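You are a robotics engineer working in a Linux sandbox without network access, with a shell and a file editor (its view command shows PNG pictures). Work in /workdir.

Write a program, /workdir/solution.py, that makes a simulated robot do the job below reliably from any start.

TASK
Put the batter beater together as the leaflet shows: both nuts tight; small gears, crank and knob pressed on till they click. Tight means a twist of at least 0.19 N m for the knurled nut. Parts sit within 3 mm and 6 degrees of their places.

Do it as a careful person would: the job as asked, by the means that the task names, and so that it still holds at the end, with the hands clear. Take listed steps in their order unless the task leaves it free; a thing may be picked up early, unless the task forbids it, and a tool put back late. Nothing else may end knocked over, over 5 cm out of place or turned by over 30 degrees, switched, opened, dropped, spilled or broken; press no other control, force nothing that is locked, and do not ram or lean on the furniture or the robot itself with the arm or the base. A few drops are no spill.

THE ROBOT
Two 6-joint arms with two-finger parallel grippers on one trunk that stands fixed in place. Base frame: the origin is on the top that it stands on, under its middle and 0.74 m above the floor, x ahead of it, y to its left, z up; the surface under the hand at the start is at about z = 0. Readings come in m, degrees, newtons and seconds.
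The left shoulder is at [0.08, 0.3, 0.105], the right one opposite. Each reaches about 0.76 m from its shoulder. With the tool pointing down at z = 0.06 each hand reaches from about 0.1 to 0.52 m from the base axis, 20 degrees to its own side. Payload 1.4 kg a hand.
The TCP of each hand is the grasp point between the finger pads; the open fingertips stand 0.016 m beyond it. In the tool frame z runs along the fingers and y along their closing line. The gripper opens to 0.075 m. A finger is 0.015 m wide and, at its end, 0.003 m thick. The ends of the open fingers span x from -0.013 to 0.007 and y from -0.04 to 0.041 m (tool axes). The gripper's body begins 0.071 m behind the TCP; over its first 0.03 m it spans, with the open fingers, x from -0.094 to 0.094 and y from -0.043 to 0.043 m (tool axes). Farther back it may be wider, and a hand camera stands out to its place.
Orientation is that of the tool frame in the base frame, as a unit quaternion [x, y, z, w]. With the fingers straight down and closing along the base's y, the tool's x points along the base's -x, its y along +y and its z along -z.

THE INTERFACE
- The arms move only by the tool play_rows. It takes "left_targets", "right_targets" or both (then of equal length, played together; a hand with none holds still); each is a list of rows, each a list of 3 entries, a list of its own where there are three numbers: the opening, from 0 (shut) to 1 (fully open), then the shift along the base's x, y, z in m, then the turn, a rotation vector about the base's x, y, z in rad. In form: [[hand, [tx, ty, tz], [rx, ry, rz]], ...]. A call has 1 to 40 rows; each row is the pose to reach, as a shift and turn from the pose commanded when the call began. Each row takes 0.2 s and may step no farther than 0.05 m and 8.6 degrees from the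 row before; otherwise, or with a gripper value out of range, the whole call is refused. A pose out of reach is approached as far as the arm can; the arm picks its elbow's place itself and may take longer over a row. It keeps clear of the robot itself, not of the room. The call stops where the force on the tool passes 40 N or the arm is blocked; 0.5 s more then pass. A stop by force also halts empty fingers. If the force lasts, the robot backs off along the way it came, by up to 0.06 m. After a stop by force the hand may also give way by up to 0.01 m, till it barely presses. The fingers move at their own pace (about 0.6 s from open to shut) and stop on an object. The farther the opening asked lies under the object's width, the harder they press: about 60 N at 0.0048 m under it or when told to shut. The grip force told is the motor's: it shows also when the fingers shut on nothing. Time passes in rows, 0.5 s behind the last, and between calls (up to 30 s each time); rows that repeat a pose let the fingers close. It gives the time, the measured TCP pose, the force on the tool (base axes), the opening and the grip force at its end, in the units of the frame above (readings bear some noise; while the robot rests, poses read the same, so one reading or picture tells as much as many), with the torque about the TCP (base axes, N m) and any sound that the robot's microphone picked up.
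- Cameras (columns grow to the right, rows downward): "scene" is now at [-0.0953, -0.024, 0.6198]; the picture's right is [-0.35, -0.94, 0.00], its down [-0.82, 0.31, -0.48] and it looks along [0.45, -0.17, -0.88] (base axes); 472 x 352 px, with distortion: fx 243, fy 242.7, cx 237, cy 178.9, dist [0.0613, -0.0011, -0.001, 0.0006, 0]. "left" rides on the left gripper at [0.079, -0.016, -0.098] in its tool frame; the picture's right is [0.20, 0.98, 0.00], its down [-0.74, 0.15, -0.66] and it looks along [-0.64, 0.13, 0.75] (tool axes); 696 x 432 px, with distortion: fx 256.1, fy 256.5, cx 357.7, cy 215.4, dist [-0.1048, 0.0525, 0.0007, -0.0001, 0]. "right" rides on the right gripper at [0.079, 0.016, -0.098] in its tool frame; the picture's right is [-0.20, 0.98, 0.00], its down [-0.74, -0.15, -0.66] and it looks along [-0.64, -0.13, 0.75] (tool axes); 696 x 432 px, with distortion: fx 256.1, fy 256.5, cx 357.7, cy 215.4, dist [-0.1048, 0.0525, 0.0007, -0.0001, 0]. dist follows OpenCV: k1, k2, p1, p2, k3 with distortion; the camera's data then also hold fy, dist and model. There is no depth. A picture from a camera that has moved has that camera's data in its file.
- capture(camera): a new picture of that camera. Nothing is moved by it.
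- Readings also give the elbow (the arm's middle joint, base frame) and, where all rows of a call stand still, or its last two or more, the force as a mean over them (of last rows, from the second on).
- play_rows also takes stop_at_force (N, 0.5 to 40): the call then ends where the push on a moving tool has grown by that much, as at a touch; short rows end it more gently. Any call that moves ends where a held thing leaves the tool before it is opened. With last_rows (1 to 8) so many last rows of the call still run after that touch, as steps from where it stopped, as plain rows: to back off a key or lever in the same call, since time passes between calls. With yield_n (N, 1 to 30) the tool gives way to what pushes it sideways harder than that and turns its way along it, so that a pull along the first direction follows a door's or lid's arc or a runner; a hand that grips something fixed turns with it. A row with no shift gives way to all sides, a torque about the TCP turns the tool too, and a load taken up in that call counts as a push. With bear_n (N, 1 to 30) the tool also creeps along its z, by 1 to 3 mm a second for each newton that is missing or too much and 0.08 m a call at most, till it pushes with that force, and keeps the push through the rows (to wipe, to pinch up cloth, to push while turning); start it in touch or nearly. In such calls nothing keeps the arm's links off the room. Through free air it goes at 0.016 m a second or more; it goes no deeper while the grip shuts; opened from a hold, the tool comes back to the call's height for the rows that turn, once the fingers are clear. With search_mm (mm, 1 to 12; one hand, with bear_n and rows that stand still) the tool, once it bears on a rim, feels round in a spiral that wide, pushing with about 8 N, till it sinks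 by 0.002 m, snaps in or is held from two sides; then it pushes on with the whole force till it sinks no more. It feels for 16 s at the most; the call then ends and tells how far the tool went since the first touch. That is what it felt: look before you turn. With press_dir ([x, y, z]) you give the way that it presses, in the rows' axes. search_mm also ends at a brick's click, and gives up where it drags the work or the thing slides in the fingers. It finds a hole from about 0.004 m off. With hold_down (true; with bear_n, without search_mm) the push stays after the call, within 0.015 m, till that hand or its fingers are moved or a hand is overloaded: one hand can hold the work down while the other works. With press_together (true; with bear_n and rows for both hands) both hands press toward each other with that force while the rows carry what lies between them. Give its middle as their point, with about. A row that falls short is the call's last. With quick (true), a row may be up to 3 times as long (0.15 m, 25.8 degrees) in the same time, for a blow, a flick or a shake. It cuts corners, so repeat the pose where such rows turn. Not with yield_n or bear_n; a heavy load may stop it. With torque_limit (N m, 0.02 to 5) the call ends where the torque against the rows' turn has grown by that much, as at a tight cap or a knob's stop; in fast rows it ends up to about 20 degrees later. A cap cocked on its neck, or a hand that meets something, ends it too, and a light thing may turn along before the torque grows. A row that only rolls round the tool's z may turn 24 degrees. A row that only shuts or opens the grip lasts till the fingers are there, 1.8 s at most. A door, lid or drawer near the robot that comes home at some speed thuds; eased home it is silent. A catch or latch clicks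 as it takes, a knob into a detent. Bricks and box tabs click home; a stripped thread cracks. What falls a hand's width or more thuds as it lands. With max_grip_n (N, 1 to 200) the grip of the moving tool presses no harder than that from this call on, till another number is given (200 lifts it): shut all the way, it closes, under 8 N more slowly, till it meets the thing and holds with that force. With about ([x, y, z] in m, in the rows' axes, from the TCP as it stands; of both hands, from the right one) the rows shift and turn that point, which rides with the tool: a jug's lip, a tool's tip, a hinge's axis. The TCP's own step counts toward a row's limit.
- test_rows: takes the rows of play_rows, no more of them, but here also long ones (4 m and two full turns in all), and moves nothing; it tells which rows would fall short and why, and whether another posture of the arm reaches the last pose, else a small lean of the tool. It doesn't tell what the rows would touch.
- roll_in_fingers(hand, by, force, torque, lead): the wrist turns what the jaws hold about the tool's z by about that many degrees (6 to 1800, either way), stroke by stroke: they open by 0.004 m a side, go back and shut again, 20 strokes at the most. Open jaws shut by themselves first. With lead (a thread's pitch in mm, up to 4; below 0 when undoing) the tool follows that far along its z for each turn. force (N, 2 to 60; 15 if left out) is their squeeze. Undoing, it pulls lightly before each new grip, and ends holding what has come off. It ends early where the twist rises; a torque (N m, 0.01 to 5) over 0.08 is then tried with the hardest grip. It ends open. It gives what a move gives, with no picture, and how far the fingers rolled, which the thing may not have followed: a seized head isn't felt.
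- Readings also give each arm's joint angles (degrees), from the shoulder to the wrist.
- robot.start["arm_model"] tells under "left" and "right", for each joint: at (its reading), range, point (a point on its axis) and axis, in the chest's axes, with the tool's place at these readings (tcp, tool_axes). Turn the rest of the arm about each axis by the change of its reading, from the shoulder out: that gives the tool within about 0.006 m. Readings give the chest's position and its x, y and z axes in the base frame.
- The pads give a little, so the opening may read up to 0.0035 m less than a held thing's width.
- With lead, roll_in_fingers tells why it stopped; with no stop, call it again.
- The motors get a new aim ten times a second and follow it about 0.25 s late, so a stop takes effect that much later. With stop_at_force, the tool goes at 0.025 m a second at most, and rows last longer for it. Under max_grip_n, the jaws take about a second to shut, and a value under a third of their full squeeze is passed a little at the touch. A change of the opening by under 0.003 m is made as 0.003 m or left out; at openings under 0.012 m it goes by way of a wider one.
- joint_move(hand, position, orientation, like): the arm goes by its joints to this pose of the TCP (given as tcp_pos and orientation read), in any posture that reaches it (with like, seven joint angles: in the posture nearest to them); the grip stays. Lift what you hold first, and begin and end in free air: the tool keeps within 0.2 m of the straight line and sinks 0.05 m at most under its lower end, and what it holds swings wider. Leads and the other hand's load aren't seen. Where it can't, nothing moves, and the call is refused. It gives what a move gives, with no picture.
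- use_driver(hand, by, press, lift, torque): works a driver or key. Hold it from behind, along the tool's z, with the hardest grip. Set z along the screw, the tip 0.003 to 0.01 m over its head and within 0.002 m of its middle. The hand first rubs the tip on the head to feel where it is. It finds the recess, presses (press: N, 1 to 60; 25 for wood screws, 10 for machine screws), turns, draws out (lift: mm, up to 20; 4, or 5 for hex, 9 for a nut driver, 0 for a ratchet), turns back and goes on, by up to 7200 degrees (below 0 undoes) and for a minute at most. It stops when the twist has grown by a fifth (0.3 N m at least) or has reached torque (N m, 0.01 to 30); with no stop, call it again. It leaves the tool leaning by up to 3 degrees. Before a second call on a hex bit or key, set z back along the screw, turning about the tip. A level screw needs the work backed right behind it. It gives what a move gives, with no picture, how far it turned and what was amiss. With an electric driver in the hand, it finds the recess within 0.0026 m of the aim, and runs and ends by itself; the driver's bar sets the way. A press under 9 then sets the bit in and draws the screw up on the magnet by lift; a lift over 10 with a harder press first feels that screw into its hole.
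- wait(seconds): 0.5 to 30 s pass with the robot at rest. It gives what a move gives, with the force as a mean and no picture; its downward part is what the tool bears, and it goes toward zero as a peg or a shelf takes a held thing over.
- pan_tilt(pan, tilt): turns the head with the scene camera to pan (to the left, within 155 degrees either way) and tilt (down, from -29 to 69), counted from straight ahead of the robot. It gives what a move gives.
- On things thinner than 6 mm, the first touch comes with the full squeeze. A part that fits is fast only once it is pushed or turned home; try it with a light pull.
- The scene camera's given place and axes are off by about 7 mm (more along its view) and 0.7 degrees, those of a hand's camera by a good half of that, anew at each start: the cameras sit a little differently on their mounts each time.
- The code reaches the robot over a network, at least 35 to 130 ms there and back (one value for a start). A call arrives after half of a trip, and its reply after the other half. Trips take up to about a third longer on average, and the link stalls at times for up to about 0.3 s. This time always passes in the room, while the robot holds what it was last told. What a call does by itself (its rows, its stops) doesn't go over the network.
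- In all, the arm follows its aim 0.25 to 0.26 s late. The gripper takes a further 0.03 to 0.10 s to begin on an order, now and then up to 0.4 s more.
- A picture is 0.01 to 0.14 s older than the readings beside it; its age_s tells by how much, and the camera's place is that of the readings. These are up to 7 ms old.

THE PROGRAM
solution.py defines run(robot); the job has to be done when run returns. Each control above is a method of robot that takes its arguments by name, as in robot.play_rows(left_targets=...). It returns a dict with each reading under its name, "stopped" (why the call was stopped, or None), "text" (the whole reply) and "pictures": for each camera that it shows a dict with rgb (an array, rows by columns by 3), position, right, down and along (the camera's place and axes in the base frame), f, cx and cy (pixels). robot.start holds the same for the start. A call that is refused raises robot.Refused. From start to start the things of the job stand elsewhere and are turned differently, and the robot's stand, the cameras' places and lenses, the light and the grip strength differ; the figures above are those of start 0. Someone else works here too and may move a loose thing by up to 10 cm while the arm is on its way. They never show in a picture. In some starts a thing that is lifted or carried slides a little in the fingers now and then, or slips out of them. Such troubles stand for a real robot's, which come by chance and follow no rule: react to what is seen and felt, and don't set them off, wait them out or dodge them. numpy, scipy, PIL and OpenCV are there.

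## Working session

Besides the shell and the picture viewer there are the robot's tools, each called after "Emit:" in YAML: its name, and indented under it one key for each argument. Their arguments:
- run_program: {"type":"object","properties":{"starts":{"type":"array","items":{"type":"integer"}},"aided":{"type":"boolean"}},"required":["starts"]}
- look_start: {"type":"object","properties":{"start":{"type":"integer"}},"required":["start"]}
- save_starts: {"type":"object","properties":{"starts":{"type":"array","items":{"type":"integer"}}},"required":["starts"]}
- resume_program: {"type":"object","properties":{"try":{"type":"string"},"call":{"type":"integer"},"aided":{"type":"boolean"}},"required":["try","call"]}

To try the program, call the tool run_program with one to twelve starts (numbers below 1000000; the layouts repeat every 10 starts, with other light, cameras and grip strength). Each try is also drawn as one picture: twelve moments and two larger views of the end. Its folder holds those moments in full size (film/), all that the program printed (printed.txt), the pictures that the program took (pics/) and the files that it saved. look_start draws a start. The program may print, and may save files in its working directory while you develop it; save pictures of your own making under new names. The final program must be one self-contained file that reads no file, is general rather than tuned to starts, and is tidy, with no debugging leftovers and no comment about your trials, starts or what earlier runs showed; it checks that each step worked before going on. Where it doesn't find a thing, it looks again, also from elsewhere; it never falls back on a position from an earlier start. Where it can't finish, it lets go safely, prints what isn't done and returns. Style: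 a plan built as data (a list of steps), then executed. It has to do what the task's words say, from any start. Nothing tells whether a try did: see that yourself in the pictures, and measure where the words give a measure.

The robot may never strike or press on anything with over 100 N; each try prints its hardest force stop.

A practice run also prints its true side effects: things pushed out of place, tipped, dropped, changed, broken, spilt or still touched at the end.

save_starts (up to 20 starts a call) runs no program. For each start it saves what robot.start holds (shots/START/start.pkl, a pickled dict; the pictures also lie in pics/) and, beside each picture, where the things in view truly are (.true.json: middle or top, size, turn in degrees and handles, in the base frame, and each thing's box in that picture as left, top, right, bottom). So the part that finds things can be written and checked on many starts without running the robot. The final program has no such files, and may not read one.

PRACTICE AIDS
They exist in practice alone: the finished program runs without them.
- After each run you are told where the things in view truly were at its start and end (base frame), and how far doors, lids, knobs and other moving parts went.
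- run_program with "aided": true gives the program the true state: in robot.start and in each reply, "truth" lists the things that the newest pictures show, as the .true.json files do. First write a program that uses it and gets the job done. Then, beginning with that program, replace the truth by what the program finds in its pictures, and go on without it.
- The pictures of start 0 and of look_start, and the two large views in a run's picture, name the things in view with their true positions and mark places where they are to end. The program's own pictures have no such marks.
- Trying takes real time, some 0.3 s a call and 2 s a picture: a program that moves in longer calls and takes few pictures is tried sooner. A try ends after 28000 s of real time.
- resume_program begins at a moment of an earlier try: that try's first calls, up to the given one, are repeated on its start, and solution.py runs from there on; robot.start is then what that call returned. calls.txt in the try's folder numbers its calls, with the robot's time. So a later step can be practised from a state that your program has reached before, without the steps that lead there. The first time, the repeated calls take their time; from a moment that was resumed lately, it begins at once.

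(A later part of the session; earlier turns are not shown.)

View /workdir/runs/033_start57/film.png

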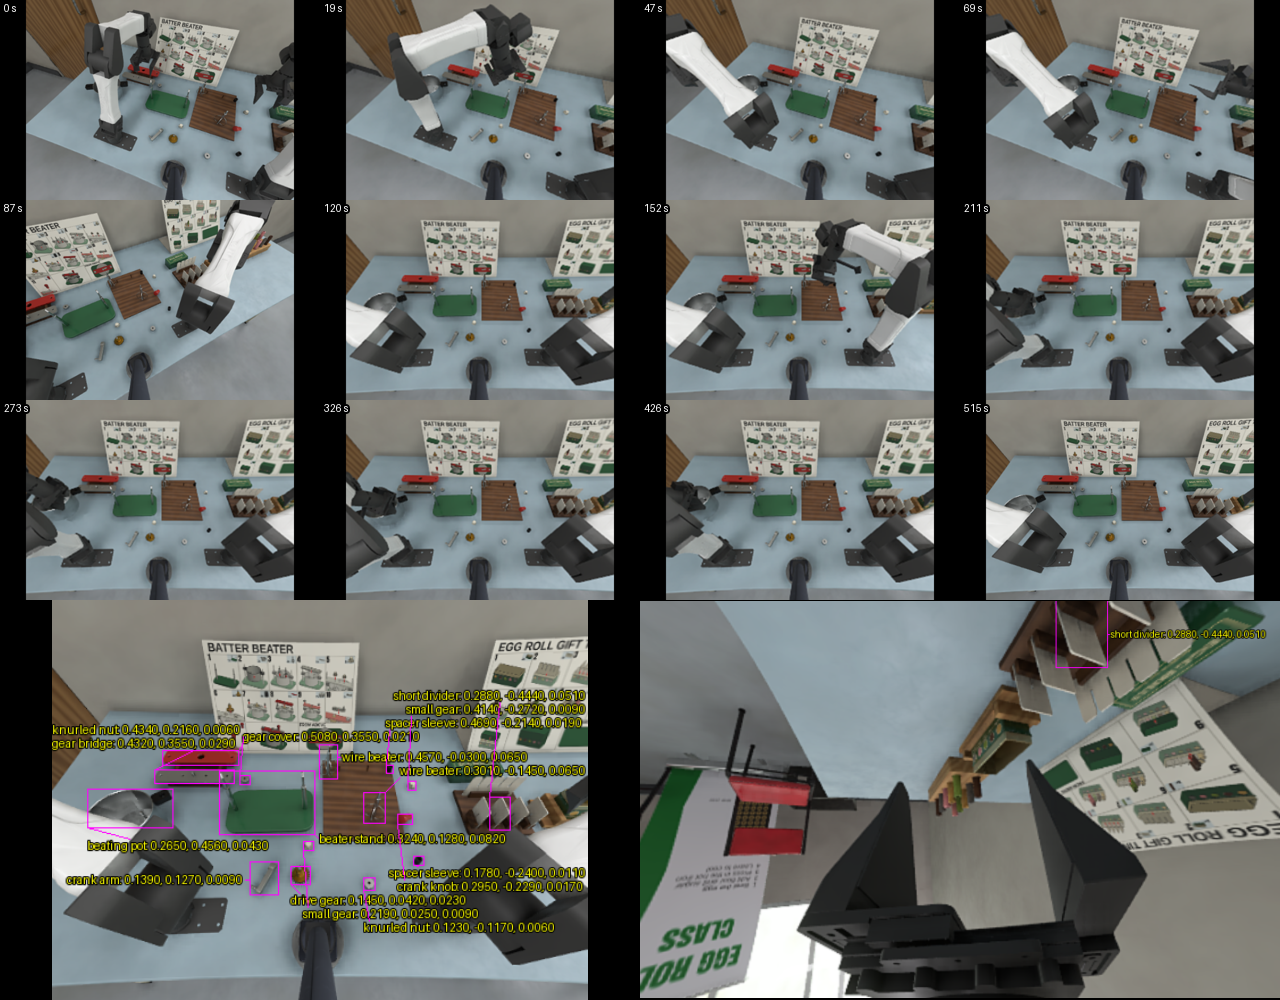

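View /workdir/runs/033_start58/film.png

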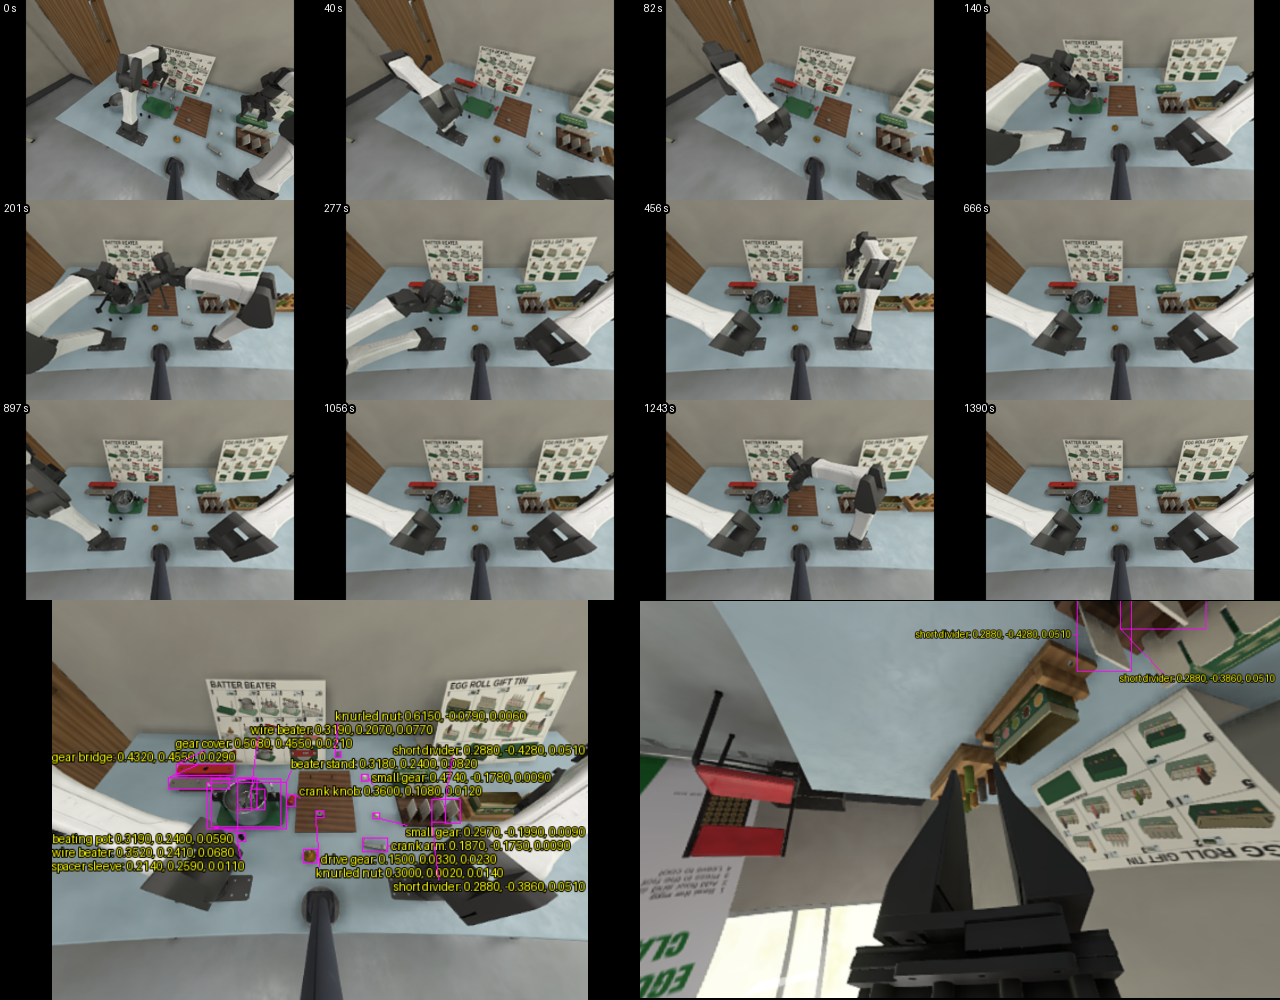

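```bash
cd /workdir; cat src/k_job.py
```

```text
# ---------------------------------------------------------------- doing the job

SURVEY = ((45, 31, 60, 80, 57, -108), (72, -40, 129, 83, 54, -99), (41, 6, 77, 76, 2, -107), (-51, -18, 97, 74, 20, -81),
          (61, 3, 66, 83, -5, 95), (4, -22, 126, 17, -59, 107), (-50, 35, 55, 66, -51, 108), (-28, 14, 78, 85, -60, 76),
          (-62, 0, 100, 71, -48, 101), (-67, -23, 106, 84, -19, 111), (-47, -19, 102, 83, -27, 19))
FEELING = [np.array([(0, 0, -6), (0, 0, -8)] + [(x, y, -7) for x, y in offsets]) * MM
           for offsets in ([], [(3, 0), (-3, 0), (0, 3), (0, -3)], [(4, 4), (-4, -4), (-4, 4), (4, -4)])]
LOOKOUTS = ((0.2, 0.05), (0.42, 0.05), (0.45, 0.28), (0.42, 0.48), (0.22, 0.45), (0.3, 0.25))
PERCHES = np.array([0, 12, 24]) * MM
RING = carry(turns(2, np.arange(8) * np.pi / 4), X)
THREAD, PITCH = 7 * MM, 1 * MM
HOME, FAST = 2.2 * MM, 3.2 * MM
TIGHT = 0.36
HARDEST = 200
TRIES, SEARCHES = 8, 9


class Lost(Trouble):
    """A thing is not where it was thought to be."""

    def __init__(self, thing):
        super().__init__(f"the {thing.kind} is not where it was")
        self.thing = thing


class Job:
    """Carries out the steps of a plan.

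    built holds the parts that are done, by their steps' names; threaded is a part that is on its pins but not yet home,
    wound how far it has been screwed down at most, and tight whether it was felt to get tight; lost are the things that
    have to be looked for again.
    """

    def __init__(self, robot):
        self.rig = Rig(robot)
        self.room, self.arms = Room(self.rig), list(self.rig.arms.values())
        self.built, self.threaded, self.wound, self.tight = {}, None, 0, False
        self.lost, self.searches = [], 0

    # ---- moving

    def go(self, arm, *goals):
        """Takes an arm to the first of some joint vectors to which there is a way."""
        space = self.room.space(arm)
        for space.extra, goal in itertools.product((space.extra, 0.02, 0.04), goals):
            path = space.way(goal)
            if path is not None and arm.follows(path):
                return arm.move(path)
        raise Trouble(f"the {arm.hand} arm finds no way")

    def park(self, *arms):
        for arm in sorted(arms, key=lambda arm: -arm.tool[2, 3]):
            if np.abs(arm.q - arm.mirrored(PARKED)).max() > 5 * DEG:
                self.go(arm, arm.mirrored(PARKED))

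    # ---- finding things

    def survey(self):
        """Looks round with all cameras, calibrates the arms and finds the things."""
        rig, room, pictures = self.rig, self.room, []
        for arm in self.arms:
            arm.move([arm.q - 28 * DEG * SHOULDER])
        self.park(*self.arms)
        for arm in self.arms:
            for degrees in SURVEY:
                path = room.space(arm).way(arm.mirrored(degrees))
                if path is not None:
                    arm.move(path)
                    pictures.append(rig.capture(arm.hand))
            self.park(arm)
        pictures += self.head_pictures()
        room.unseen, room.far_side = 0, 0.72
        calibration = Calibration(rig.chains, pictures)
        calibration.by_landmarks()
        Search(room, pictures).find(["stand"])
        if not room.lacks("stand"):
            calibration.level_by(room.first("stand"))
        for kinds in (LARGE, SMALL, SMALL):
            if any(map(room.lacks, kinds)):
                Search(room, pictures).find(kinds)
                calibration.by_things(room.things)
        room.clutter = Search(room, pictures).clutter(calibration.landmarks.points([picture.pose for picture in pictures]))

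    def head_pictures(self):
        for pan, tilt in ((-28, 58), (28, 58), (0, 55)):
            self.rig.call("pan_tilt", pan=pan, tilt=tilt)
            yield self.rig.capture("scene")

    def look_for(self, kinds, near=()):
        """Looks for missing things from new viewpoints: closely round some places, and over the whole table."""
        room, pictures = self.room, []
        self.park(*self.arms)
        room.unseen = max(SHAPES[kind].height for kind in kinds) + (0.05 if "stand" in kinds else 0)
        try:
            for arm in self.arms:
                spots = [((x, arm.chain.side * y, 0), 0.3) for x, y in LOOKOUTS] + [(place, 0.19) for place in near] * 3
                for number, (spot, distance) in enumerate(spots):
                    eyes = [picture.pose[:3, 3] for picture in pictures[-1 - number % 2:]]
                    patch = spot * (X + Y) + 0.4 * distance * RING
                    views = viewpoints(room.space(arm), patch, [], eyes, (distance, distance + 0.12), (45, 85))
                    with contextlib.suppress(Trouble):
                        self.go(arm, *views[:3])
                        pictures.append(self.rig.capture(arm.hand))
                self.park(arm)
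        finally:
            room.unseen = 0
        for some in (LARGE, SMALL):
            Search(room, pictures).find([kind for kind in some if kind in kinds], PERCHES)

    def find_things(self, needed):
        """Finds again what was lost, and makes sure of the stand and of a loose thing of the kind that is needed."""
        room = self.room
        room.things = [thing for thing in room.things if thing not in self.lost]
        room.missed += [copy.copy(thing) for thing in self.lost]
        for look in range(3):
            kinds = list(filter(room.lacks, LOOKS))
            urgent = room.lacks("stand") or not room.loose(needed)
            if kinds and self.searches < SEARCHES and (urgent or not look and (self.lost or not self.built)):
                self.searches += 1
                self.look_for(kinds, [thing.middle for thing in self.lost])
        self.lost = []
        for kind in ("stand", needed):
            if not room.loose(kind):
                raise Trouble(f"no {kind} was found")
        self.built["stand"] = room.first("stand")

    def watch(self, watcher, step, rise):
        """Brings an arm's camera to where it sees a step's pins at some height, also past what the other arm holds."""
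        arm, seat = self.rig.other(watcher), self.seat(step)
        tips = carry(shift(rise * Z) @ seat, step.holes)
        points = (tips[:, None, None] + 0.009 * RING[:, None] + np.array([-0.009, 0.004])[:, None] * Z).reshape(-1, 3)
        solids = [moved_solids(other.shape.solids, other.pose) for other in self.built.values()]
        solids.append(moved_solids(gripper(arm.gap).solids, arm.tool))
        space = self.room.space(watcher)
        if arm.load:
            solids.append(moved_solids(arm.load.shape.solids, arm.tool @ arm.load.grip))
            sweep = arm.chain.reach(np.array([shift(height * Z) @ seat @ inv(arm.load.grip) for height in (0, step.travel + 0.03)]))
            for q in sweep[slack(sweep) > 0]:
                space.keep_from(q)
        near = 0.09 + 0.6 * np.ptp(tips, axis=0).max()
        self.go(watcher, *viewpoints(space, points, solids, [arm.eye], (near, near + 0.18), (12, 70))[:6])

    def seat(self, step):
        return self.built[step.on].pose @ step.seat

    def on_stand(self, thing):
        stand = self.built["stand"]
        return (np.abs(carry(inv(stand.pose), thing.middle)) < stand.shape.cloud.max(axis=0))[:2].all()

    def glance(self, pictures, focus):
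        """Some pictures, fitted to the beater as far as it is built."""
        glance = Glance(self.rig, pictures, focus)
        glance.add_built(list(self.built.values()))
        return glance

    def pictures(self, *arms):
        return [self.rig.capture(arm.hand) for arm in arms]

    def held(self, arm, glance, doubt):
        """Finds in a glance how a part lies in the fingers; looks wider if it seems to have slid."""
        thing = arm.load
        if not arm.holds():
            raise Lost(thing)
        clearness, fit = glance.best(thing, [(handicap, functools.partial(Glance.add_held, arm=arm, doubt=doubt))
                                             for doubt, handicap in ((doubt, 0), (5, 0.15), (10, 0.27))])
        if clearness < 0.2:
            raise Lost(thing)
        thing.grip = inv(arm.tool) @ fit.where(thing, arm)
        return fit

    def sight(self, arm, step):
        """Looks at a held part and its pins; gives its seat as the arm has to take it."""
        glance = self.glance(self.pictures(*self.arms), carry(arm.tool @ arm.load.grip, step.holes))
        glance = self.held(arm, glance, 1.5)
        if max(glance.clearness(thing) for thing in self.built.values() if thing.kind in LARGE) < 0.45:
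            raise Lost(self.built["stand"]) if len(self.built) == 1 and not self.threaded else Trouble("the beater does not show")
        if step.on == "crank" and glance.clearness(self.built["crank"]) < 0.5:
            raise Trouble("the crank does not show")
        glance.update(self.built.values())
        return glance.where(self.built[step.on], arm) @ step.seat

    def gauge(self, step, pictures, heights, play, least):
        """Finds the threaded part, at least so clearly, near one of some heights above its seat; gives its height and the glance."""
        thing, base = self.threaded, self.built[step.on]

        def add(fit, height):
            fit.add_seated(thing, base, step.seat @ shift(height * Z), np.array([MM, MM, 2.5 * MM, DEG, DEG, DEG]) * play)
            fit.swing(thing)

        glance = self.glance(pictures, carry(self.seat(step), step.holes))
        clearness, fit = glance.best(thing, [(0, functools.partial(add, height=height)) for height in heights])
        offset = (inv(fit.where(base) @ step.seat) @ fit.where(thing))[:3, 3]
        if clearness < least or np.linalg.norm(offset[:2]) > 4 * MM or offset[2] < -4 * MM:
            raise Lost(thing)
        fit.update([thing, *self.built.values()])
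        return offset[2], fit

    def is_home(self, step):
        """Whether the threaded part is down on its seat; looks from other sides too if it does not show."""
        thing = self.threaded
        heights = np.arange(0, np.clip(thing.pose[2, 3] - self.seat(step)[2, 3], 0, step.travel) + 4 * MM, 7 * MM)
        for watcher in (None, *self.arms):
            with contextlib.suppress(Trouble):
                if watcher:
                    self.watch(watcher, step, thing.shape.height)
                    heights = np.arange(0, step.travel, 7 * MM)
                return self.gauge(step, self.pictures(*self.arms), heights, 1.4, 0.75)[0] < (FAST if step.fastening else HOME)
        self.threaded = None
        raise Trouble(f"the {step.name} does not show on its pins")

    # ---- handling parts

    def go_over(self, arm, thing):
        """Brings a hand over a thing and looks at it, again if it lay aside; gives its pose as the arm has to take it."""
        for _ in range(3):
            self.go(arm, arm.chain.reach(shift(ABOVE * Z) @ thing.pose @ arm.grasp.pose))
            expected = carry(thing.pose, arm.grasp.place)
            glance = Glance(self.rig, self.pictures(arm), [expected])
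            if self.on_stand(thing):
                glance.add_built(list(self.built.values()))
            clearness, glance = glance.best(thing, [(handicap, functools.partial(Glance.add_lying, thing=thing, doubt=doubt * MM))
                                                    for doubt, handicap in ((2, 0), (5, 0.05), (11, 0.15))])
            if clearness < 0.57:
                raise Lost(thing)
            thing.pose = glance.where(thing)
            if np.linalg.norm(carry(thing.pose, arm.grasp.place) - expected) < 7 * MM:
                break
        return glance.where(thing, arm)

    def take(self, way, thing):
        """Goes over a thing, looks at it and shuts the fingers on it."""
        arm, grasp = way.arm, way.grasp
        self.park(self.rig.other(arm))
        thing.pose, arm.grasp = thing.pose @ way.relabel, grasp
        space = self.room.space(arm, [thing], parked=True)
        q = arm.chain.solve(thing.pose @ grasp.pose)[None]
        gaps = grasp.span + np.array([14, 11, 8, 6]) * MM
        spare = np.array([space.margins(q, gap)[1, 0] for gap in gaps])
        arm.set_gap(min(gaps[spare >= min(spare[-1], 4 * MM) - 0.5 * MM][0], WIDEST))
        pose = self.go_over(arm, thing)
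        arm.line(shift(1.5 * HOVER * Z) @ pose @ grasp.pose)
        arm.poise(pose @ grasp.pose, grasp.touch[None], 1.2 * MM)
        if arm.dip(grasp.touch, carry(pose @ grasp.pose, grasp.touch)[2], 3) > 3.5 * MM:
            arm.line(shift(ABOVE * Z) @ arm.tool)
            raise Trouble(f"the fingers met something on their way to the {thing.kind}")
        arm.set_gap(0, max_grip_n=HARDEST)
        grip = inv(arm.tool) @ pose
        if not arm.holds():
            arm.set_gap(max(grasp.span, arm.gap) + 8 * MM)
            arm.line(shift(ABOVE * Z) @ arm.tool)
            raise Lost(thing)
        thing.grip = shift((grasp.touch - carry(grip @ grasp.pose, grasp.touch)) * Y) @ grip
        arm.load, arm.bias = thing, np.zeros(6)

    def lift(self, arm):
        """Lifts what an arm has taken, and looks how it lies in the fingers."""
        arm.line(shift(ABOVE * Z) @ arm.tool)
        self.held(arm, Glance(self.rig, self.pictures(arm), carry(arm.tool, [arm.grasp.touch])), 2)

    def let_go(self, arm):
        """Takes the strain off an arm, opens its fingers and lifts it clear."""
        thing = arm.load
        with contextlib.suppress(Trouble):
            arm.push(arm.grasp.touch, -2 * Z)
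        arm.load, arm.bias, thing.grip, thing.pose = None, np.zeros(6), None, arm.tool @ thing.grip
        arm.set_gap(max(arm.grasp.span, arm.gap) + 9 * MM)
        arm.line(shift(ABOVE * Z) @ arm.tool)

    def put_down(self, arm, pose):
        thing = arm.load
        self.go(arm, arm.chain.reach(shift(ABOVE * Z) @ pose @ inv(thing.grip)))
        arm.line(shift(4 * MM * Z) @ pose @ inv(thing.grip))
        arm.line(shift(-2.5 * MM * Z) @ pose @ inv(thing.grip), 2 * MM)
        self.let_go(arm)
        thing.pose = pose

    def free_hands(self):
        """Leaves a threaded part on its pins and puts any other back where it was; notes one that has slipped out."""
        for arm in (arm for arm in self.arms if arm.load):
            thing = arm.load
            if thing is self.threaded:
                self.let_go(arm)
            elif arm.holds():
                with contextlib.suppress(Trouble):
                    arm.line(shift(0.02 * Z) @ arm.tool)
                self.put_down(arm, thing.pose)
            else:
                self.lost = list({*self.lost, thing})
                with contextlib.suppress(Trouble):
                    self.let_go(arm)

    def fetch(self, step):
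        """Takes up the part for a step in a grasp that suits its seat, putting it down in between if need be."""
        base, loose = self.built[step.on], self.room.loose(step.kind)
        things = list(filter(self.on_stand, loose)) or loose
        for _ in range(4):
            options = [(plan_carry(self.room, thing, step, base.pose @ seat), thing, seat) for thing in things for seat in step.seats]
            way, thing, step.seat = min(options, key=lambda option: option[0].cost)
            if np.isinf(way.cost):
                break
            self.take(way, thing)
            self.lift(way.arm)
            if way.last:
                return way.arm
            self.put_down(way.arm, way.end)
            things = [thing]
        raise Lost(thing)

    def retake(self, step):
        """Takes hold again of the part that is on its pins but not home."""
        way = plan_hold(self.room, self.threaded, step)
        if np.isinf(way.cost):
            raise Trouble(f"the {step.name} cannot be taken again")
        self.take(way, self.threaded)
        with contextlib.suppress(Trouble):
            self.watch(self.rig.other(way.arm), step, step.travel)
        return way.arm

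    # ---- putting parts on

    def height(self, arm, step, seat):
        """How far a held part's holes are above where they belong."""
        return np.max((carry(arm.tool @ arm.load.grip, step.holes) - carry(seat, step.holes))[:, 2])

    def astray(self, arm, step, seat):
        """How far a held part's holes are beside the lines of their pins."""
        return np.linalg.norm((carry(arm.tool @ arm.load.grip, step.holes) - carry(seat, step.holes))[:, :2], axis=1).max()

    def thread(self, arm, step):
        """Brings a held part's holes onto the tips of their pins; gives its seat as the arm has to take it."""
        thing, middle = arm.load, step.holes.mean(axis=0)
        over = shift((step.travel + 1.5 * HOVER) * Z)
        self.go(arm, arm.chain.reach(over @ self.seat(step) @ inv(thing.grip), carry(thing.grip, middle)))
        with contextlib.suppress(Trouble):
            self.watch(self.rig.other(arm), step, step.travel)
        for feeling in FEELING:
            for look in range(3):
                seat = self.sight(arm, step)
                pose, holes = shift((step.travel - 1 * MM) * Z) @ seat @ inv(thing.grip), carry(thing.grip, step.holes)
                if look and arm.miss(pose, holes) < 1.3 * MM:
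                    break
                arm.poise(pose, holes, 0.9 * MM)
            pivot = carry(thing.grip, middle)
            arm.dip(pivot, carry(seat, middle)[2] + step.travel - 8 * MM)
            for offset in feeling:
                if self.height(arm, step, seat) < step.travel - step.bite:
                    break
                arm.rub(shift(offset) @ pose, pivot)
            if self.height(arm, step, seat) < step.travel - step.bite and self.astray(arm, step, seat) < 4.5 * MM:
                return seat
            arm.line(over @ seat @ inv(thing.grip), pivot=pivot)
        raise Trouble(f"the {step.name} does not go onto its pins")

    def lower(self, arm, step, seat):
        """Slides a held part down its pins till it rests, and rubs it on where it catches."""
        grip, catches = arm.load.grip, 0
        pivot, height = carry(grip, step.holes.mean(axis=0)), self.height(arm, step, seat)
        while height > 2.5 * MM:
            aim = max(height - 22 * MM, -5 * MM)
            arm.line(shift(aim * Z) @ seat @ inv(grip), 5 * MM, pivot)
            height = self.height(arm, step, seat)
            while height > aim + 7.5 * MM:
                if catches == 6:
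                    return
                catches += 1
                depth = (5 if step.twist else 3 + 2.5 * catches) * MM
                arm.rub(shift((height - depth) * Z) @ seat @ inv(grip), pivot, step.twist * (-1) ** catches)
                height, before = self.height(arm, step, seat), height
                if height < before - 2.5 * MM:
                    break

    def press(self, arm, step, seat):
        """Presses a held part down harder and harder, wiggling it so that it does not jam, till it clicks or the hand slides off."""
        hole = carry(arm.load.grip, step.holes[0])
        for force in range(5, 51, 3):
            arm.push(hole, -force * Z)
            if force > 12 and not self.rig.clicked:
                arm.play(arm.aim + WIGGLING)
            slid = self.height(arm, step, seat) < -8 * MM or self.astray(arm, step, seat) > 12 * MM
            if self.rig.clicked or slid or arm.force > 33:
                return

    def stroke(self, arm, seat):
        """The angles through which an arm can turn what it holds clockwise on a seat."""
        angles, space = np.arange(0, 211, 7.5) * DEG, self.room.space(arm, parked=True)
        poses = seat @ turns(2, -angles) @ arm.grasp.pose
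        free = np.min([space.clearance(arm.chain.solve(shift(rise * Z) @ poses)) for rise in (0, THREAD)], axis=0) > 0
        return angles[:max(np.argmin(np.r_[free[4:], False]) + 4, 5)]

    def screw(self, arm, step, seat):
        """Runs a nut down stroke by stroke, looking at it before each, and tightens it."""
        thing, grasp, snug = arm.load, arm.grasp, False
        height, before = min(self.height(arm, step, seat), THREAD), np.inf
        arm.line(shift((height - 1 * MM) * Z) @ seat @ inv(thing.grip), 5 * MM, grasp.touch)
        self.park(self.rig.other(arm))
        angles = self.stroke(arm, seat)
        for _ in range(int(2 * THREAD / PITCH * 2 * np.pi / angles[-1])):
            arm.set_gap(grasp.span + 11 * MM)
            path = arm.chain.reach(shift(height * Z) @ seat @ turns(2, -angles) @ grasp.pose, grasp.touch)
            arm.move(path[np.abs(path - arm.q).sum(axis=1).argmin()::-2], quick=True)
            height, glance = self.gauge(step, self.pictures(arm), [height], 0.5, 0.5)
            if height < THREAD - self.wound - 3.5 * MM:
                self.let_go(arm)
                thing.pose, self.threaded = self.seat(step) @ thing.shape.overturn, None
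                raise Trouble(f"the {step.name} slid past its thread, so it is upside down")
            seat = glance.where(self.built[step.on], arm) @ step.seat
            poses = shift(height * Z) @ seat @ turns(2, -angles) @ grasp.pose
            arm.line(poses[0], pivot=grasp.touch)
            poses[:, 2, 3] -= np.minimum(angles / (30 * DEG), 1) * 2 * MM
            path, advance = arm.chain.reach(poses[1:], grasp.touch), PITCH * angles[-1] / (2 * np.pi)
            self.wound += advance
            if height < FAST and (snug or height > before - 0.1 * MM):
                self.tight = self.tighten(arm, path)
                if self.tight:
                    return
            else:
                snug = not self.run_down(arm, path)
            before, height = height, max(height - advance, 0)
        raise Trouble(f"the {step.name} does not get tight")

    def run_down(self, arm, path):
        """Turns a nut with a grip so light that it would slip before it did harm; tells whether it ran freely."""
        arm.set_gap(0, max_grip_n=15)
        try:
            arm.move(path, torque_limit=0.15)
        except Stopped:
            return False
        return arm.twist < 0.2

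    def tighten(self, arm, path):
        """Turns a nut a little at a time with the hardest grip; tells whether the twist got high enough."""
        arm.set_gap(0, max_grip_n=HARDEST)
        twists = [0]
        for q in path:
            arm.move([q])
            twists.append(arm.twist)
            if np.mean(twists[-2:]) > TIGHT:
                return True
        return False

    # ---- whole steps

    def fasten(self, arm, step, seat):
        {None: self.lower, "press": self.press, "screw": self.screw}[step.fastening](arm, step, seat)
        self.let_go(arm)

    def put_on(self, step):
        """Fetches a step's part and puts it on its pins; fastens it too if the grasp suits that."""
        arm = self.fetch(step)
        self.rig.clicked = self.tight = False
        seat = self.thread(arm, step)
        self.threaded, self.wound = arm.load, 0
        if step.fastening == "press":
            arm.line(shift(1 * MM * Z) @ seat @ inv(arm.load.grip), 5 * MM, carry(arm.load.grip, step.holes[0]))
            suits = pressing_costs(arm.chain, arm.tool, arm.grasp.place, seat) <= 1
        else:
            suits = not step.fastening or self.stroke(arm, seat)[-1] > 65 * DEG
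        if suits:
            self.fasten(arm, step, seat)
        else:
            self.let_go(arm)

    def is_done(self, step):
        """Whether the threaded part is seen on its seat, and was heard to click or felt to get tight where the step asks for that."""
        return self.is_home(step) and {None: True, "press": self.rig.clicked, "screw": self.tight}[step.fastening]

    def attempt(self, step):
        """One go at a step, from wherever the last one has left its part."""
        if not self.threaded:
            self.put_on(step)
        if not self.is_done(step):
            arm = self.retake(step)
            self.fasten(arm, step, self.sight(arm, step))
            if not self.is_done(step):
                raise Trouble(f"the {step.name} is not yet fast on its seat")
        thing, self.threaded = self.threaded, None
        thing.base, thing.seat, self.built[step.name] = self.built[step.on], step.seat, thing

    def do(self, step):
        """Tries a step till it is seen to be done."""
        for _ in range(TRIES):
            for arm in self.arms:
                arm.grasp = arm.load and arm.grasp
            try:
                self.free_hands()
                self.find_things(step.kind)
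                return self.attempt(step)
            except (Trouble, ValueError) as trouble:
                print(f"{step.name}: {trouble}")
                if isinstance(trouble, Lost) and trouble.thing is not self.threaded:
                    self.lost = list({*self.lost, trouble.thing})
                for arm in (arm for arm in self.arms if arm.grasp):
                    PARTS[step.kind].distrust(arm.grasp)
        raise Trouble(f"the {step.name} could not be put on")

    def finish(self):
        """Empties the hands and takes them away from the work."""
        for action in (self.free_hands, *(functools.partial(self.park, arm) for arm in self.arms * 2)):
            with contextlib.suppress(Trouble, ValueError):
                action()
```

```bash
cd /workdir; cat src/i_planning.py src/l_plan.py
```

```text
# ---------------------------------------------------------------- choosing grasps

ABOVE = 0.045
FIRMEST = 36.0
AWKWARD = 5.0


class Pinch:
    """A place where the fingers may take a part, in mm and degrees.

    bearing and roll turn the closing line from the part's y; span is the widest that the fingers pass as they leave;
    depths tell how far their tips go beyond the place; cost is how much worse than the part's best pinch it is.
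    """

    def __init__(self, point, width, depths, bearing=0, roll=0, span=0, cost=0.0):
        self.frame = shift(np.array(point) * MM) @ turns(2, bearing * DEG) @ turns(0, roll * DEG)
        self.width, self.span = width * MM, max(span, width) * MM
        self.depths, self.cost = np.array(depths) * MM, cost


class Grasp:
    """One way of holding a part: the tool's pose in the part's frame, and the middle of the touch in the tool's."""

    def __init__(self, pinch, flip, pitch, depth):
        self.width, self.span, self.place, self.pitch = pinch.width, pinch.span, pinch.frame[:3, 3], pitch
        self.touch = np.array([np.interp(depth, [0, 0.008, 0.012], [0.0005, -0.0029, -0.0046]), Gripper.MIDDLE[1], 0.016 - depth])
        self.pose = pinch.frame @ turns(2, flip) @ turns(1, np.pi - pitch) @ shift(-self.touch)
        self.cost = pinch.cost + 0.1 * (pinch.depths.max() - depth) / MM + 0.4 * pitch ** 2


class Part:
    """How a kind of part is handled: its weight, the turns that leave it looking the same, and its pinches."""

    def __init__(self, kind, weight, copies, *pinches, reversible=False):
        self.shape, self.weight, self.pinches = SHAPES[kind], weight, pinches
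        self.turns = turns(2, np.arange(copies) * 2 * np.pi / copies)
        if reversible:
            self.turns = np.vstack([self.turns, self.turns @ self.shape.overturn])

    def grasps(self):
        """The grasps in which nothing but the fingers' faces meets the part."""
        skin, grasps = cKDTree(self.shape.cloud), []
        for pinch in self.pinches:
            spheres = gripper(pinch.width + 5 * MM).spheres
            margin = spheres[:, 3] + np.interp(-spheres[:, 2], [-0.012, 0.06], [0, 5 * MM])
            for flip in (0,) if self.shape.is_round else (0, np.pi):
                for pitch, depth in itertools.product(np.arange(-140, 141, 10) * DEG, pinch.depths):
                    grasp = Grasp(pinch, flip, pitch, depth)
                    leeway = self.leeway(grasp)
                    if leeway > 0.5 * MM and (skin.query(carry(grasp.pose, spheres[:, :3]))[0] > margin).all():
                        grasp.cost += 2 * np.exp(-leeway / (1.5 * MM))
                        grasps.append(grasp)
        return grasps

    def leeway(self, grasp):
        """How far the fingers' faces may be off before they shut on a wider place of the part."""
        x, y, z = (carry(inv(grasp.pose), self.shape.cloud) - Gripper.MIDDLE).T
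        back, inner = (np.interp(-z, -Gripper.SECTIONS[:, 0], Gripper.SECTIONS[:, column]) for column in (1, 2))
        proud = np.abs(y) - grasp.width / 2 - inner
        return np.max([z - 16 * MM, x - 6 * MM, back - x], axis=0)[(proud > 1.5 * MM) & (proud < 8 * MM)].min(initial=1)

    def distrust(self, failed):
        """Makes grasps that are like one that failed less likely to be chosen."""
        for grasp in self.grasps:
            grasp.cost += (grasp.width == failed.width) * np.exp(-((grasp.pitch - failed.pitch) / (15 * DEG)) ** 2)

    def tools(self, pose):
        """The tool's poses for each look-alike turn of the part and each grasp."""
        return pose @ self.turns[:, None] @ np.array([grasp.pose for grasp in self.grasps])


def rim_pinch(bearing):
    return Pinch((-66.3 * np.sin(bearing * DEG), 66.3 * np.cos(bearing * DEG), 72), 2, (11,), bearing, span=8, cost=abs(bearing) / 60)


ROUND = 24
PARTS = {kind: Part(kind, *details, reversible=kind == "sleeve") for kind, details in {
    "pot": (2.0, 2, *map(rim_pinch, (-35, -20, 0, 20, 35))),
    "beater": (0.3, ROUND, Pinch((0, 0, 83), 11.7, (4, 8)), Pinch((0, 0, 104), 5.8, (3, 7), cost=0.6),
               Pinch((0, 0, 30), 42, (12,), cost=4.0)),
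    "bridge": (1.7, 2, *(Pinch((x, 0, 4), 44, (2, 4, 7), cost=x / 30) for x in (0, 20, 45))),
    "small gear": (0.1, ROUND, Pinch((0, 0, 14.2), 14.8, (2, 3.5)), Pinch((0, 0, 3.5), 24, (3,), cost=3.0)),
    "drive gear": (1.2, ROUND, Pinch((0, 0, 25), 17.8, (4, 7, 11))),
    "sleeve": (0.05, ROUND, Pinch((0, 0, 12), 15.2, (4, 7))),
    "cover": (1.0, 2, *(Pinch((x, 0, 3.7), 50, (2, 4, 7), cost=x / 30) for x in (0, 20, 45))),
    "nut": (0.4, ROUND, Pinch((0, 0, 7.6), 24.3, (3,)), Pinch((0, 0, 4.1), 24.3, (3,), cost=3.0)),
    "crank": (0.9, 1, Pinch((0, 0, 7), 21.4, (4, 7)), Pinch((22, 0, 6), 14, (4, 7), cost=0.3),
              Pinch((58, 0, 22), 5.8, (4, 7), 90, cost=1.0), *(Pinch((28, 0, 5.5), 11.1, (4,), roll=roll) for roll in (90, -90))),
    "knob": (0.1, ROUND, Pinch((0, 0, 29), 25.4, (4, 8), cost=0.4), Pinch((0, 0, 12), 17.6, (4, 7), span=25.4)),
}.items()}


def station_costs(space, part, pose, rise, leaving):
    """How awkward it is to have a part at a pose and so far above it, for each look-alike turn and each grasp."""
    tools, chain = part.tools(pose), space.arm.chain
    costs = np.full(tools.shape[:2], np.inf)
    usable = (np.abs(tools[..., 2, 1]) < 0.55) & (slack(chain.solve(tools)) > 1.5 * DEG)
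    if not usable.any():
        return costs
    low, high = chain.solve(tools[usable]), chain.reach(shift(rise * Z) @ tools[usable])
    leaning = angle_between(chain.tool(high)[:, :3, 2], tools[usable][:, :3, 2])
    found = (1.2 * np.exp(-np.minimum(slack(low), slack(high)) / (6 * DEG)) + leaning / (3 * DEG)
             + 0.3 * (low[:, 4] / (60 * DEG)) ** 2 + 0.15 * (low[:, 5] / (90 * DEG)) ** 2)
    found[slack(high) <= 0] = np.inf
    gaps = np.array([grasp.span if leaving else grasp.width for grasp in part.grasps])[np.nonzero(usable)[1]] + 6 * MM
    for q, gap in itertools.product((low, high), np.unique(gaps)):
        some = np.isfinite(found) & (gaps == gap)
        under, beside = space.margins(q[some], gap)
        narrowness = 2.5 * np.exp(-beside / (4 * MM)) + np.exp(-under / (1.5 * MM))
        found[some] += np.where(np.minimum(under, beside) > -1.2 * MM, narrowness, np.inf)
    costs[usable] = found
    return costs


def pressing_costs(chain, tools, touches, pose):
    """How badly tool poses suit a firm push along a part's axis, by the wrist's strain and the fingers' lever; up to 1 will do."""
    q = chain.solve(tools)
    frames = chain.frames(q)
    levers = [np.cross(frames[..., joint, :3, axis], pose[:3, 3] - frames[..., joint, :3, 3])[..., 2]
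              for joint, axis in enumerate(JOINT_AXES)]
    strain = -FIRMEST * np.stack(levers, axis=-1) / STIFFNESS
    aside = np.linalg.norm(touches[..., :2], axis=-1) > 12 * MM
    return np.nan_to_num(np.linalg.norm(strain[..., 3:], axis=-1) / (38 * DEG)) + 2 * (slack(q + strain) < 0) + 4 * aside


def stroke_costs(costs):
    """For each turn and grasp of a round part: the cost of the best clockwise stroke that starts there."""
    worst = np.maximum.accumulate([np.roll(costs, steps, axis=0) for steps in range(15)])
    return (worst + 20 / (np.arange(15) + 1)[:, None, None]).min(axis=0) - 2


class Carry:
    """A way to take a part to a pose: the arm, the grasp, and the look-alike turn of the part to which that refers."""

    def __init__(self, arm, part, start_costs, end, end_costs):
        totals = start_costs.min(axis=0) + end_costs.min(axis=0) + [grasp.cost for grasp in part.grasps]
        best = totals.argmin()
        start_turn, end_turn = (part.turns[costs[:, best].argmin()] for costs in (start_costs, end_costs))
        self.arm, self.grasp, self.cost, self.end, self.last = arm, copy.copy(part.grasps[best]), totals[best], end, True
        self.grasp.pose, self.relabel = end_turn @ self.grasp.pose, start_turn @ inv(end_turn)


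def stopovers(room, thing):
    """Poses in which a thing could rest on the bare table, with room round it and within easy reach of both arms."""
    grid = table_grid(((0.12, -0.3), (0.46, 0.4)), 0, 0.015).reshape(-1, 3)
    others = np.vstack([other.cloud for other in room.things if other is not thing] + [room.clutter])
    others, shape = cKDTree(others[:, :2]), thing.shape
    merit = np.minimum(others.query(grid[:, :2])[0], 0.075)
    merit -= 0.12 * np.linalg.norm(grid - room.first("stand").middle * [1, 0.5, 0], axis=1)
    for _ in range(3):
        spot = grid[merit.argmax()]
        merit[np.linalg.norm(grid - spot, axis=1) < 0.09] = -np.inf
        for rest in LOOKS[thing.kind].rests:
            count = 1 if shape.is_round and rest[2, 2] > 0.99 else 0 if rest[2, 2] < -0.99 else 7
            for swing in turns(2, np.arange(count) * 2 * np.pi / 7):
                pose = room.resting(shape, shift(spot) @ swing @ rest @ shift(-shape.middle))
                if others.query(carry(pose, shape.sparse)[:, :2])[0].min() > 0.012:
                    yield pose


def seat_costs(space, step, seat, final=False):
    """How awkward it is to put a step's part on and fasten it, for each look-alike turn and each grasp.

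    Unless the grasp is the final one, the part can be taken anew for fastening.
    """
    part = PARTS[step.kind]
    costs = station_costs(space, part, seat, step.travel + HOVER, True)
    if step.fastening == "press":
        pressing = pressing_costs(space.arm.chain, part.tools(seat), np.array([grasp.place for grasp in part.grasps]), seat)
        return costs + (2 * pressing if final else 0.7 * np.where(pressing > 1, 1.4, pressing))
    if step.fastening == "screw":
        return stroke_costs(costs) if final else np.minimum(stroke_costs(costs), costs + 1.8)
    return costs


def plan_hold(room, thing, step):
    """The best way to take hold of a part that is on its pins."""
    costs = {arm: seat_costs(room.space(arm, [thing], parked=True), step, thing.pose, True) for arm in room.rig.arms.values()}
    return min((Carry(arm, PARTS[thing.kind], costs[arm], thing.pose, costs[arm]) for arm in costs), key=lambda way: way.cost)


def plan_carry(room, thing, step, seat):
    """The best way to take a thing to its seat, or else to a stopover from where that is easier."""
    part, arms = PARTS[thing.kind], list(room.rig.arms.values())
    spaces = {arm: room.space(arm, [thing], parked=True) for arm in arms}
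    picks = {arm: station_costs(spaces[arm], part, thing.pose, ABOVE, False) for arm in arms}
    seats = {arm: seat_costs(spaces[arm], step, seat) for arm in arms}
    best = min((Carry(arm, part, picks[arm], seat, seats[arm]) for arm in arms), key=lambda way: way.cost)
    for pose in stopovers(room, thing) if best.cost > AWKWARD else ():
        stops = {arm: station_costs(spaces[arm], part, pose, ABOVE, False) for arm in arms}
        way = min((Carry(arm, part, picks[arm], pose, stops[arm]) for arm in arms), key=lambda way: way.cost)
        way.cost = 1 + 0.6 * way.cost + min(Carry(arm, part, stops[arm], seat, seats[arm]).cost for arm in arms)
        if way.cost < best.cost:
            best, way.last = way, False
    return best


def viewpoints(space, points, solids, eyes, distances, elevations):
    """Joint vectors, best first, from which an arm's camera sees some points, across the sight of other eyes."""
    arm, rng, middle, count = space.arm, space.room.rng, points.mean(axis=0), 12000
    distance, height = rng.uniform(*distances, count), rng.uniform(*elevations, count) * DEG
    cameras = turns(2, rng.uniform(-np.pi, np.pi, count)) @ turns(1, np.pi / 2 + height)
    sights = cameras[:, :3, 2].copy()
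    cameras = (cameras @ turns(2, rng.uniform(-np.pi, np.pi, count)) @ turns(0, rng.uniform(-30, 5, count) * DEG)
               @ turns(1, rng.uniform(-38, 38, count) * DEG))
    cameras[:, :3, 3] = middle - distance[:, None] * sights
    q = arm.chain.solve(cameras @ inv(arm.chain.mount))
    q, cameras, sights, distance = (values[slack(q) > 6 * DEG] for values in (q, cameras, sights, distance))
    merit = -0.25 * np.abs(q - arm.q) @ REACHES - distance / distances[0] + 0.8 * sights[:, 2]
    for eye in eyes:
        merit -= 1.5 * (unit(sights[:, :2]) @ unit((middle - eye)[:2])) ** 2
    merit += 3 * arm.lens.shows(arm.lens.pixels(carry(inv(cameras), points)), 25).mean(axis=1)
    merit -= 4 * np.maximum(-40 * DEG - q[:, 1], 0)
    batches = (batch[space.clearance(q[batch]) > 14 * MM] for batch in np.array_split(np.argsort(-merit), 8))
    order = np.array(list(itertools.islice(itertools.chain.from_iterable(batches), 100)), int)
    for k in order:
        fingers = moved_solids(gripper(arm.gap).solids, cameras[k] @ inv(arm.chain.mount))
        merit[k] -= 4 * hidden(cameras[k, :3, 3], points, np.concatenate([*solids, fingers])).mean()
    return q[order[np.argsort(-merit[order])]]


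# ---------------------------------------------------------------- the plan

class Step:
    """One part to put on, in mm: what carries it, where its seat is on that, and how far it slides along its pins.

    holes are the points of the part that meet the pins' tips first; bearings are the ways in which it may point.
    """

    def __init__(self, name, kind, on, at, travel, holes=((0, 0, 0),), fastening=None, bite=4, twist=0, bearings=(0,)):
        self.name, self.kind, self.on, self.fastening = name, kind, on, fastening
        self.seats = shift(np.array(at) * MM) @ turns(2, np.array(bearings) * DEG)
        self.seat, self.holes = self.seats[0], np.array(holes) * MM
        self.travel, self.bite, self.twist = travel * MM, bite * MM, twist * DEG


PLAN = [
    Step("pot", "pot", "stand", (0, 0, 15.8), 80.8, [(*at, 67.7) for at in POSTS]),
    Step("first beater", "beater", "pot", (*SHAFTS[0], 4), 55),
    Step("second beater", "beater", "pot", (*SHAFTS[1], 4), 55),
    Step("bridge", "bridge", "stand", (0, 0, 111.7), 52.6, [(*at, 0) for at in POSTS]),
    Step("first small gear", "small gear", "first beater", (0, 0, 100.5), 13.2, fastening="press"),
    Step("second small gear", "small gear", "second beater", (0, 0, 100.5), 13.2, fastening="press"),
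    Step("drive gear", "drive gear", "bridge", (0, 0, 8), 14.5, bite=3, twist=20),
    Step("first sleeve", "sleeve", "stand", (*POSTS[0], 119.7), 44.6),
    Step("second sleeve", "sleeve", "stand", (*POSTS[1], 119.7), 44.6),
    Step("cover", "cover", "stand", (0, 0, 140.5), 23.8, [(*at, 0) for at in POSTS]),
    Step("first nut", "nut", "stand", (*POSTS[0], 147.9), 16.4, fastening="screw"),
    Step("second nut", "nut", "stand", (*POSTS[1], 147.9), 16.4, fastening="screw"),
    Step("crank", "crank", "drive gear", (0, 0, 35.8), 9.2, fastening="press", bite=3, bearings=(8, 188)),
    Step("knob", "knob", "crank", (*CRANK_PIN, 11.1), 18.7, fastening="press"),
]


def run(robot):
    job = Job(robot)
    try:
        job.survey()
        for step in PLAN:
            job.do(step)
    except (Trouble, ValueError) as trouble:
        print(f"Stopping: {trouble}.")
    job.finish()
    undone = [step.name for step in PLAN if step.name not in job.built]
    print(f"Not done: {', '.join(undone)}." if undone else "The batter beater is put together.")
```

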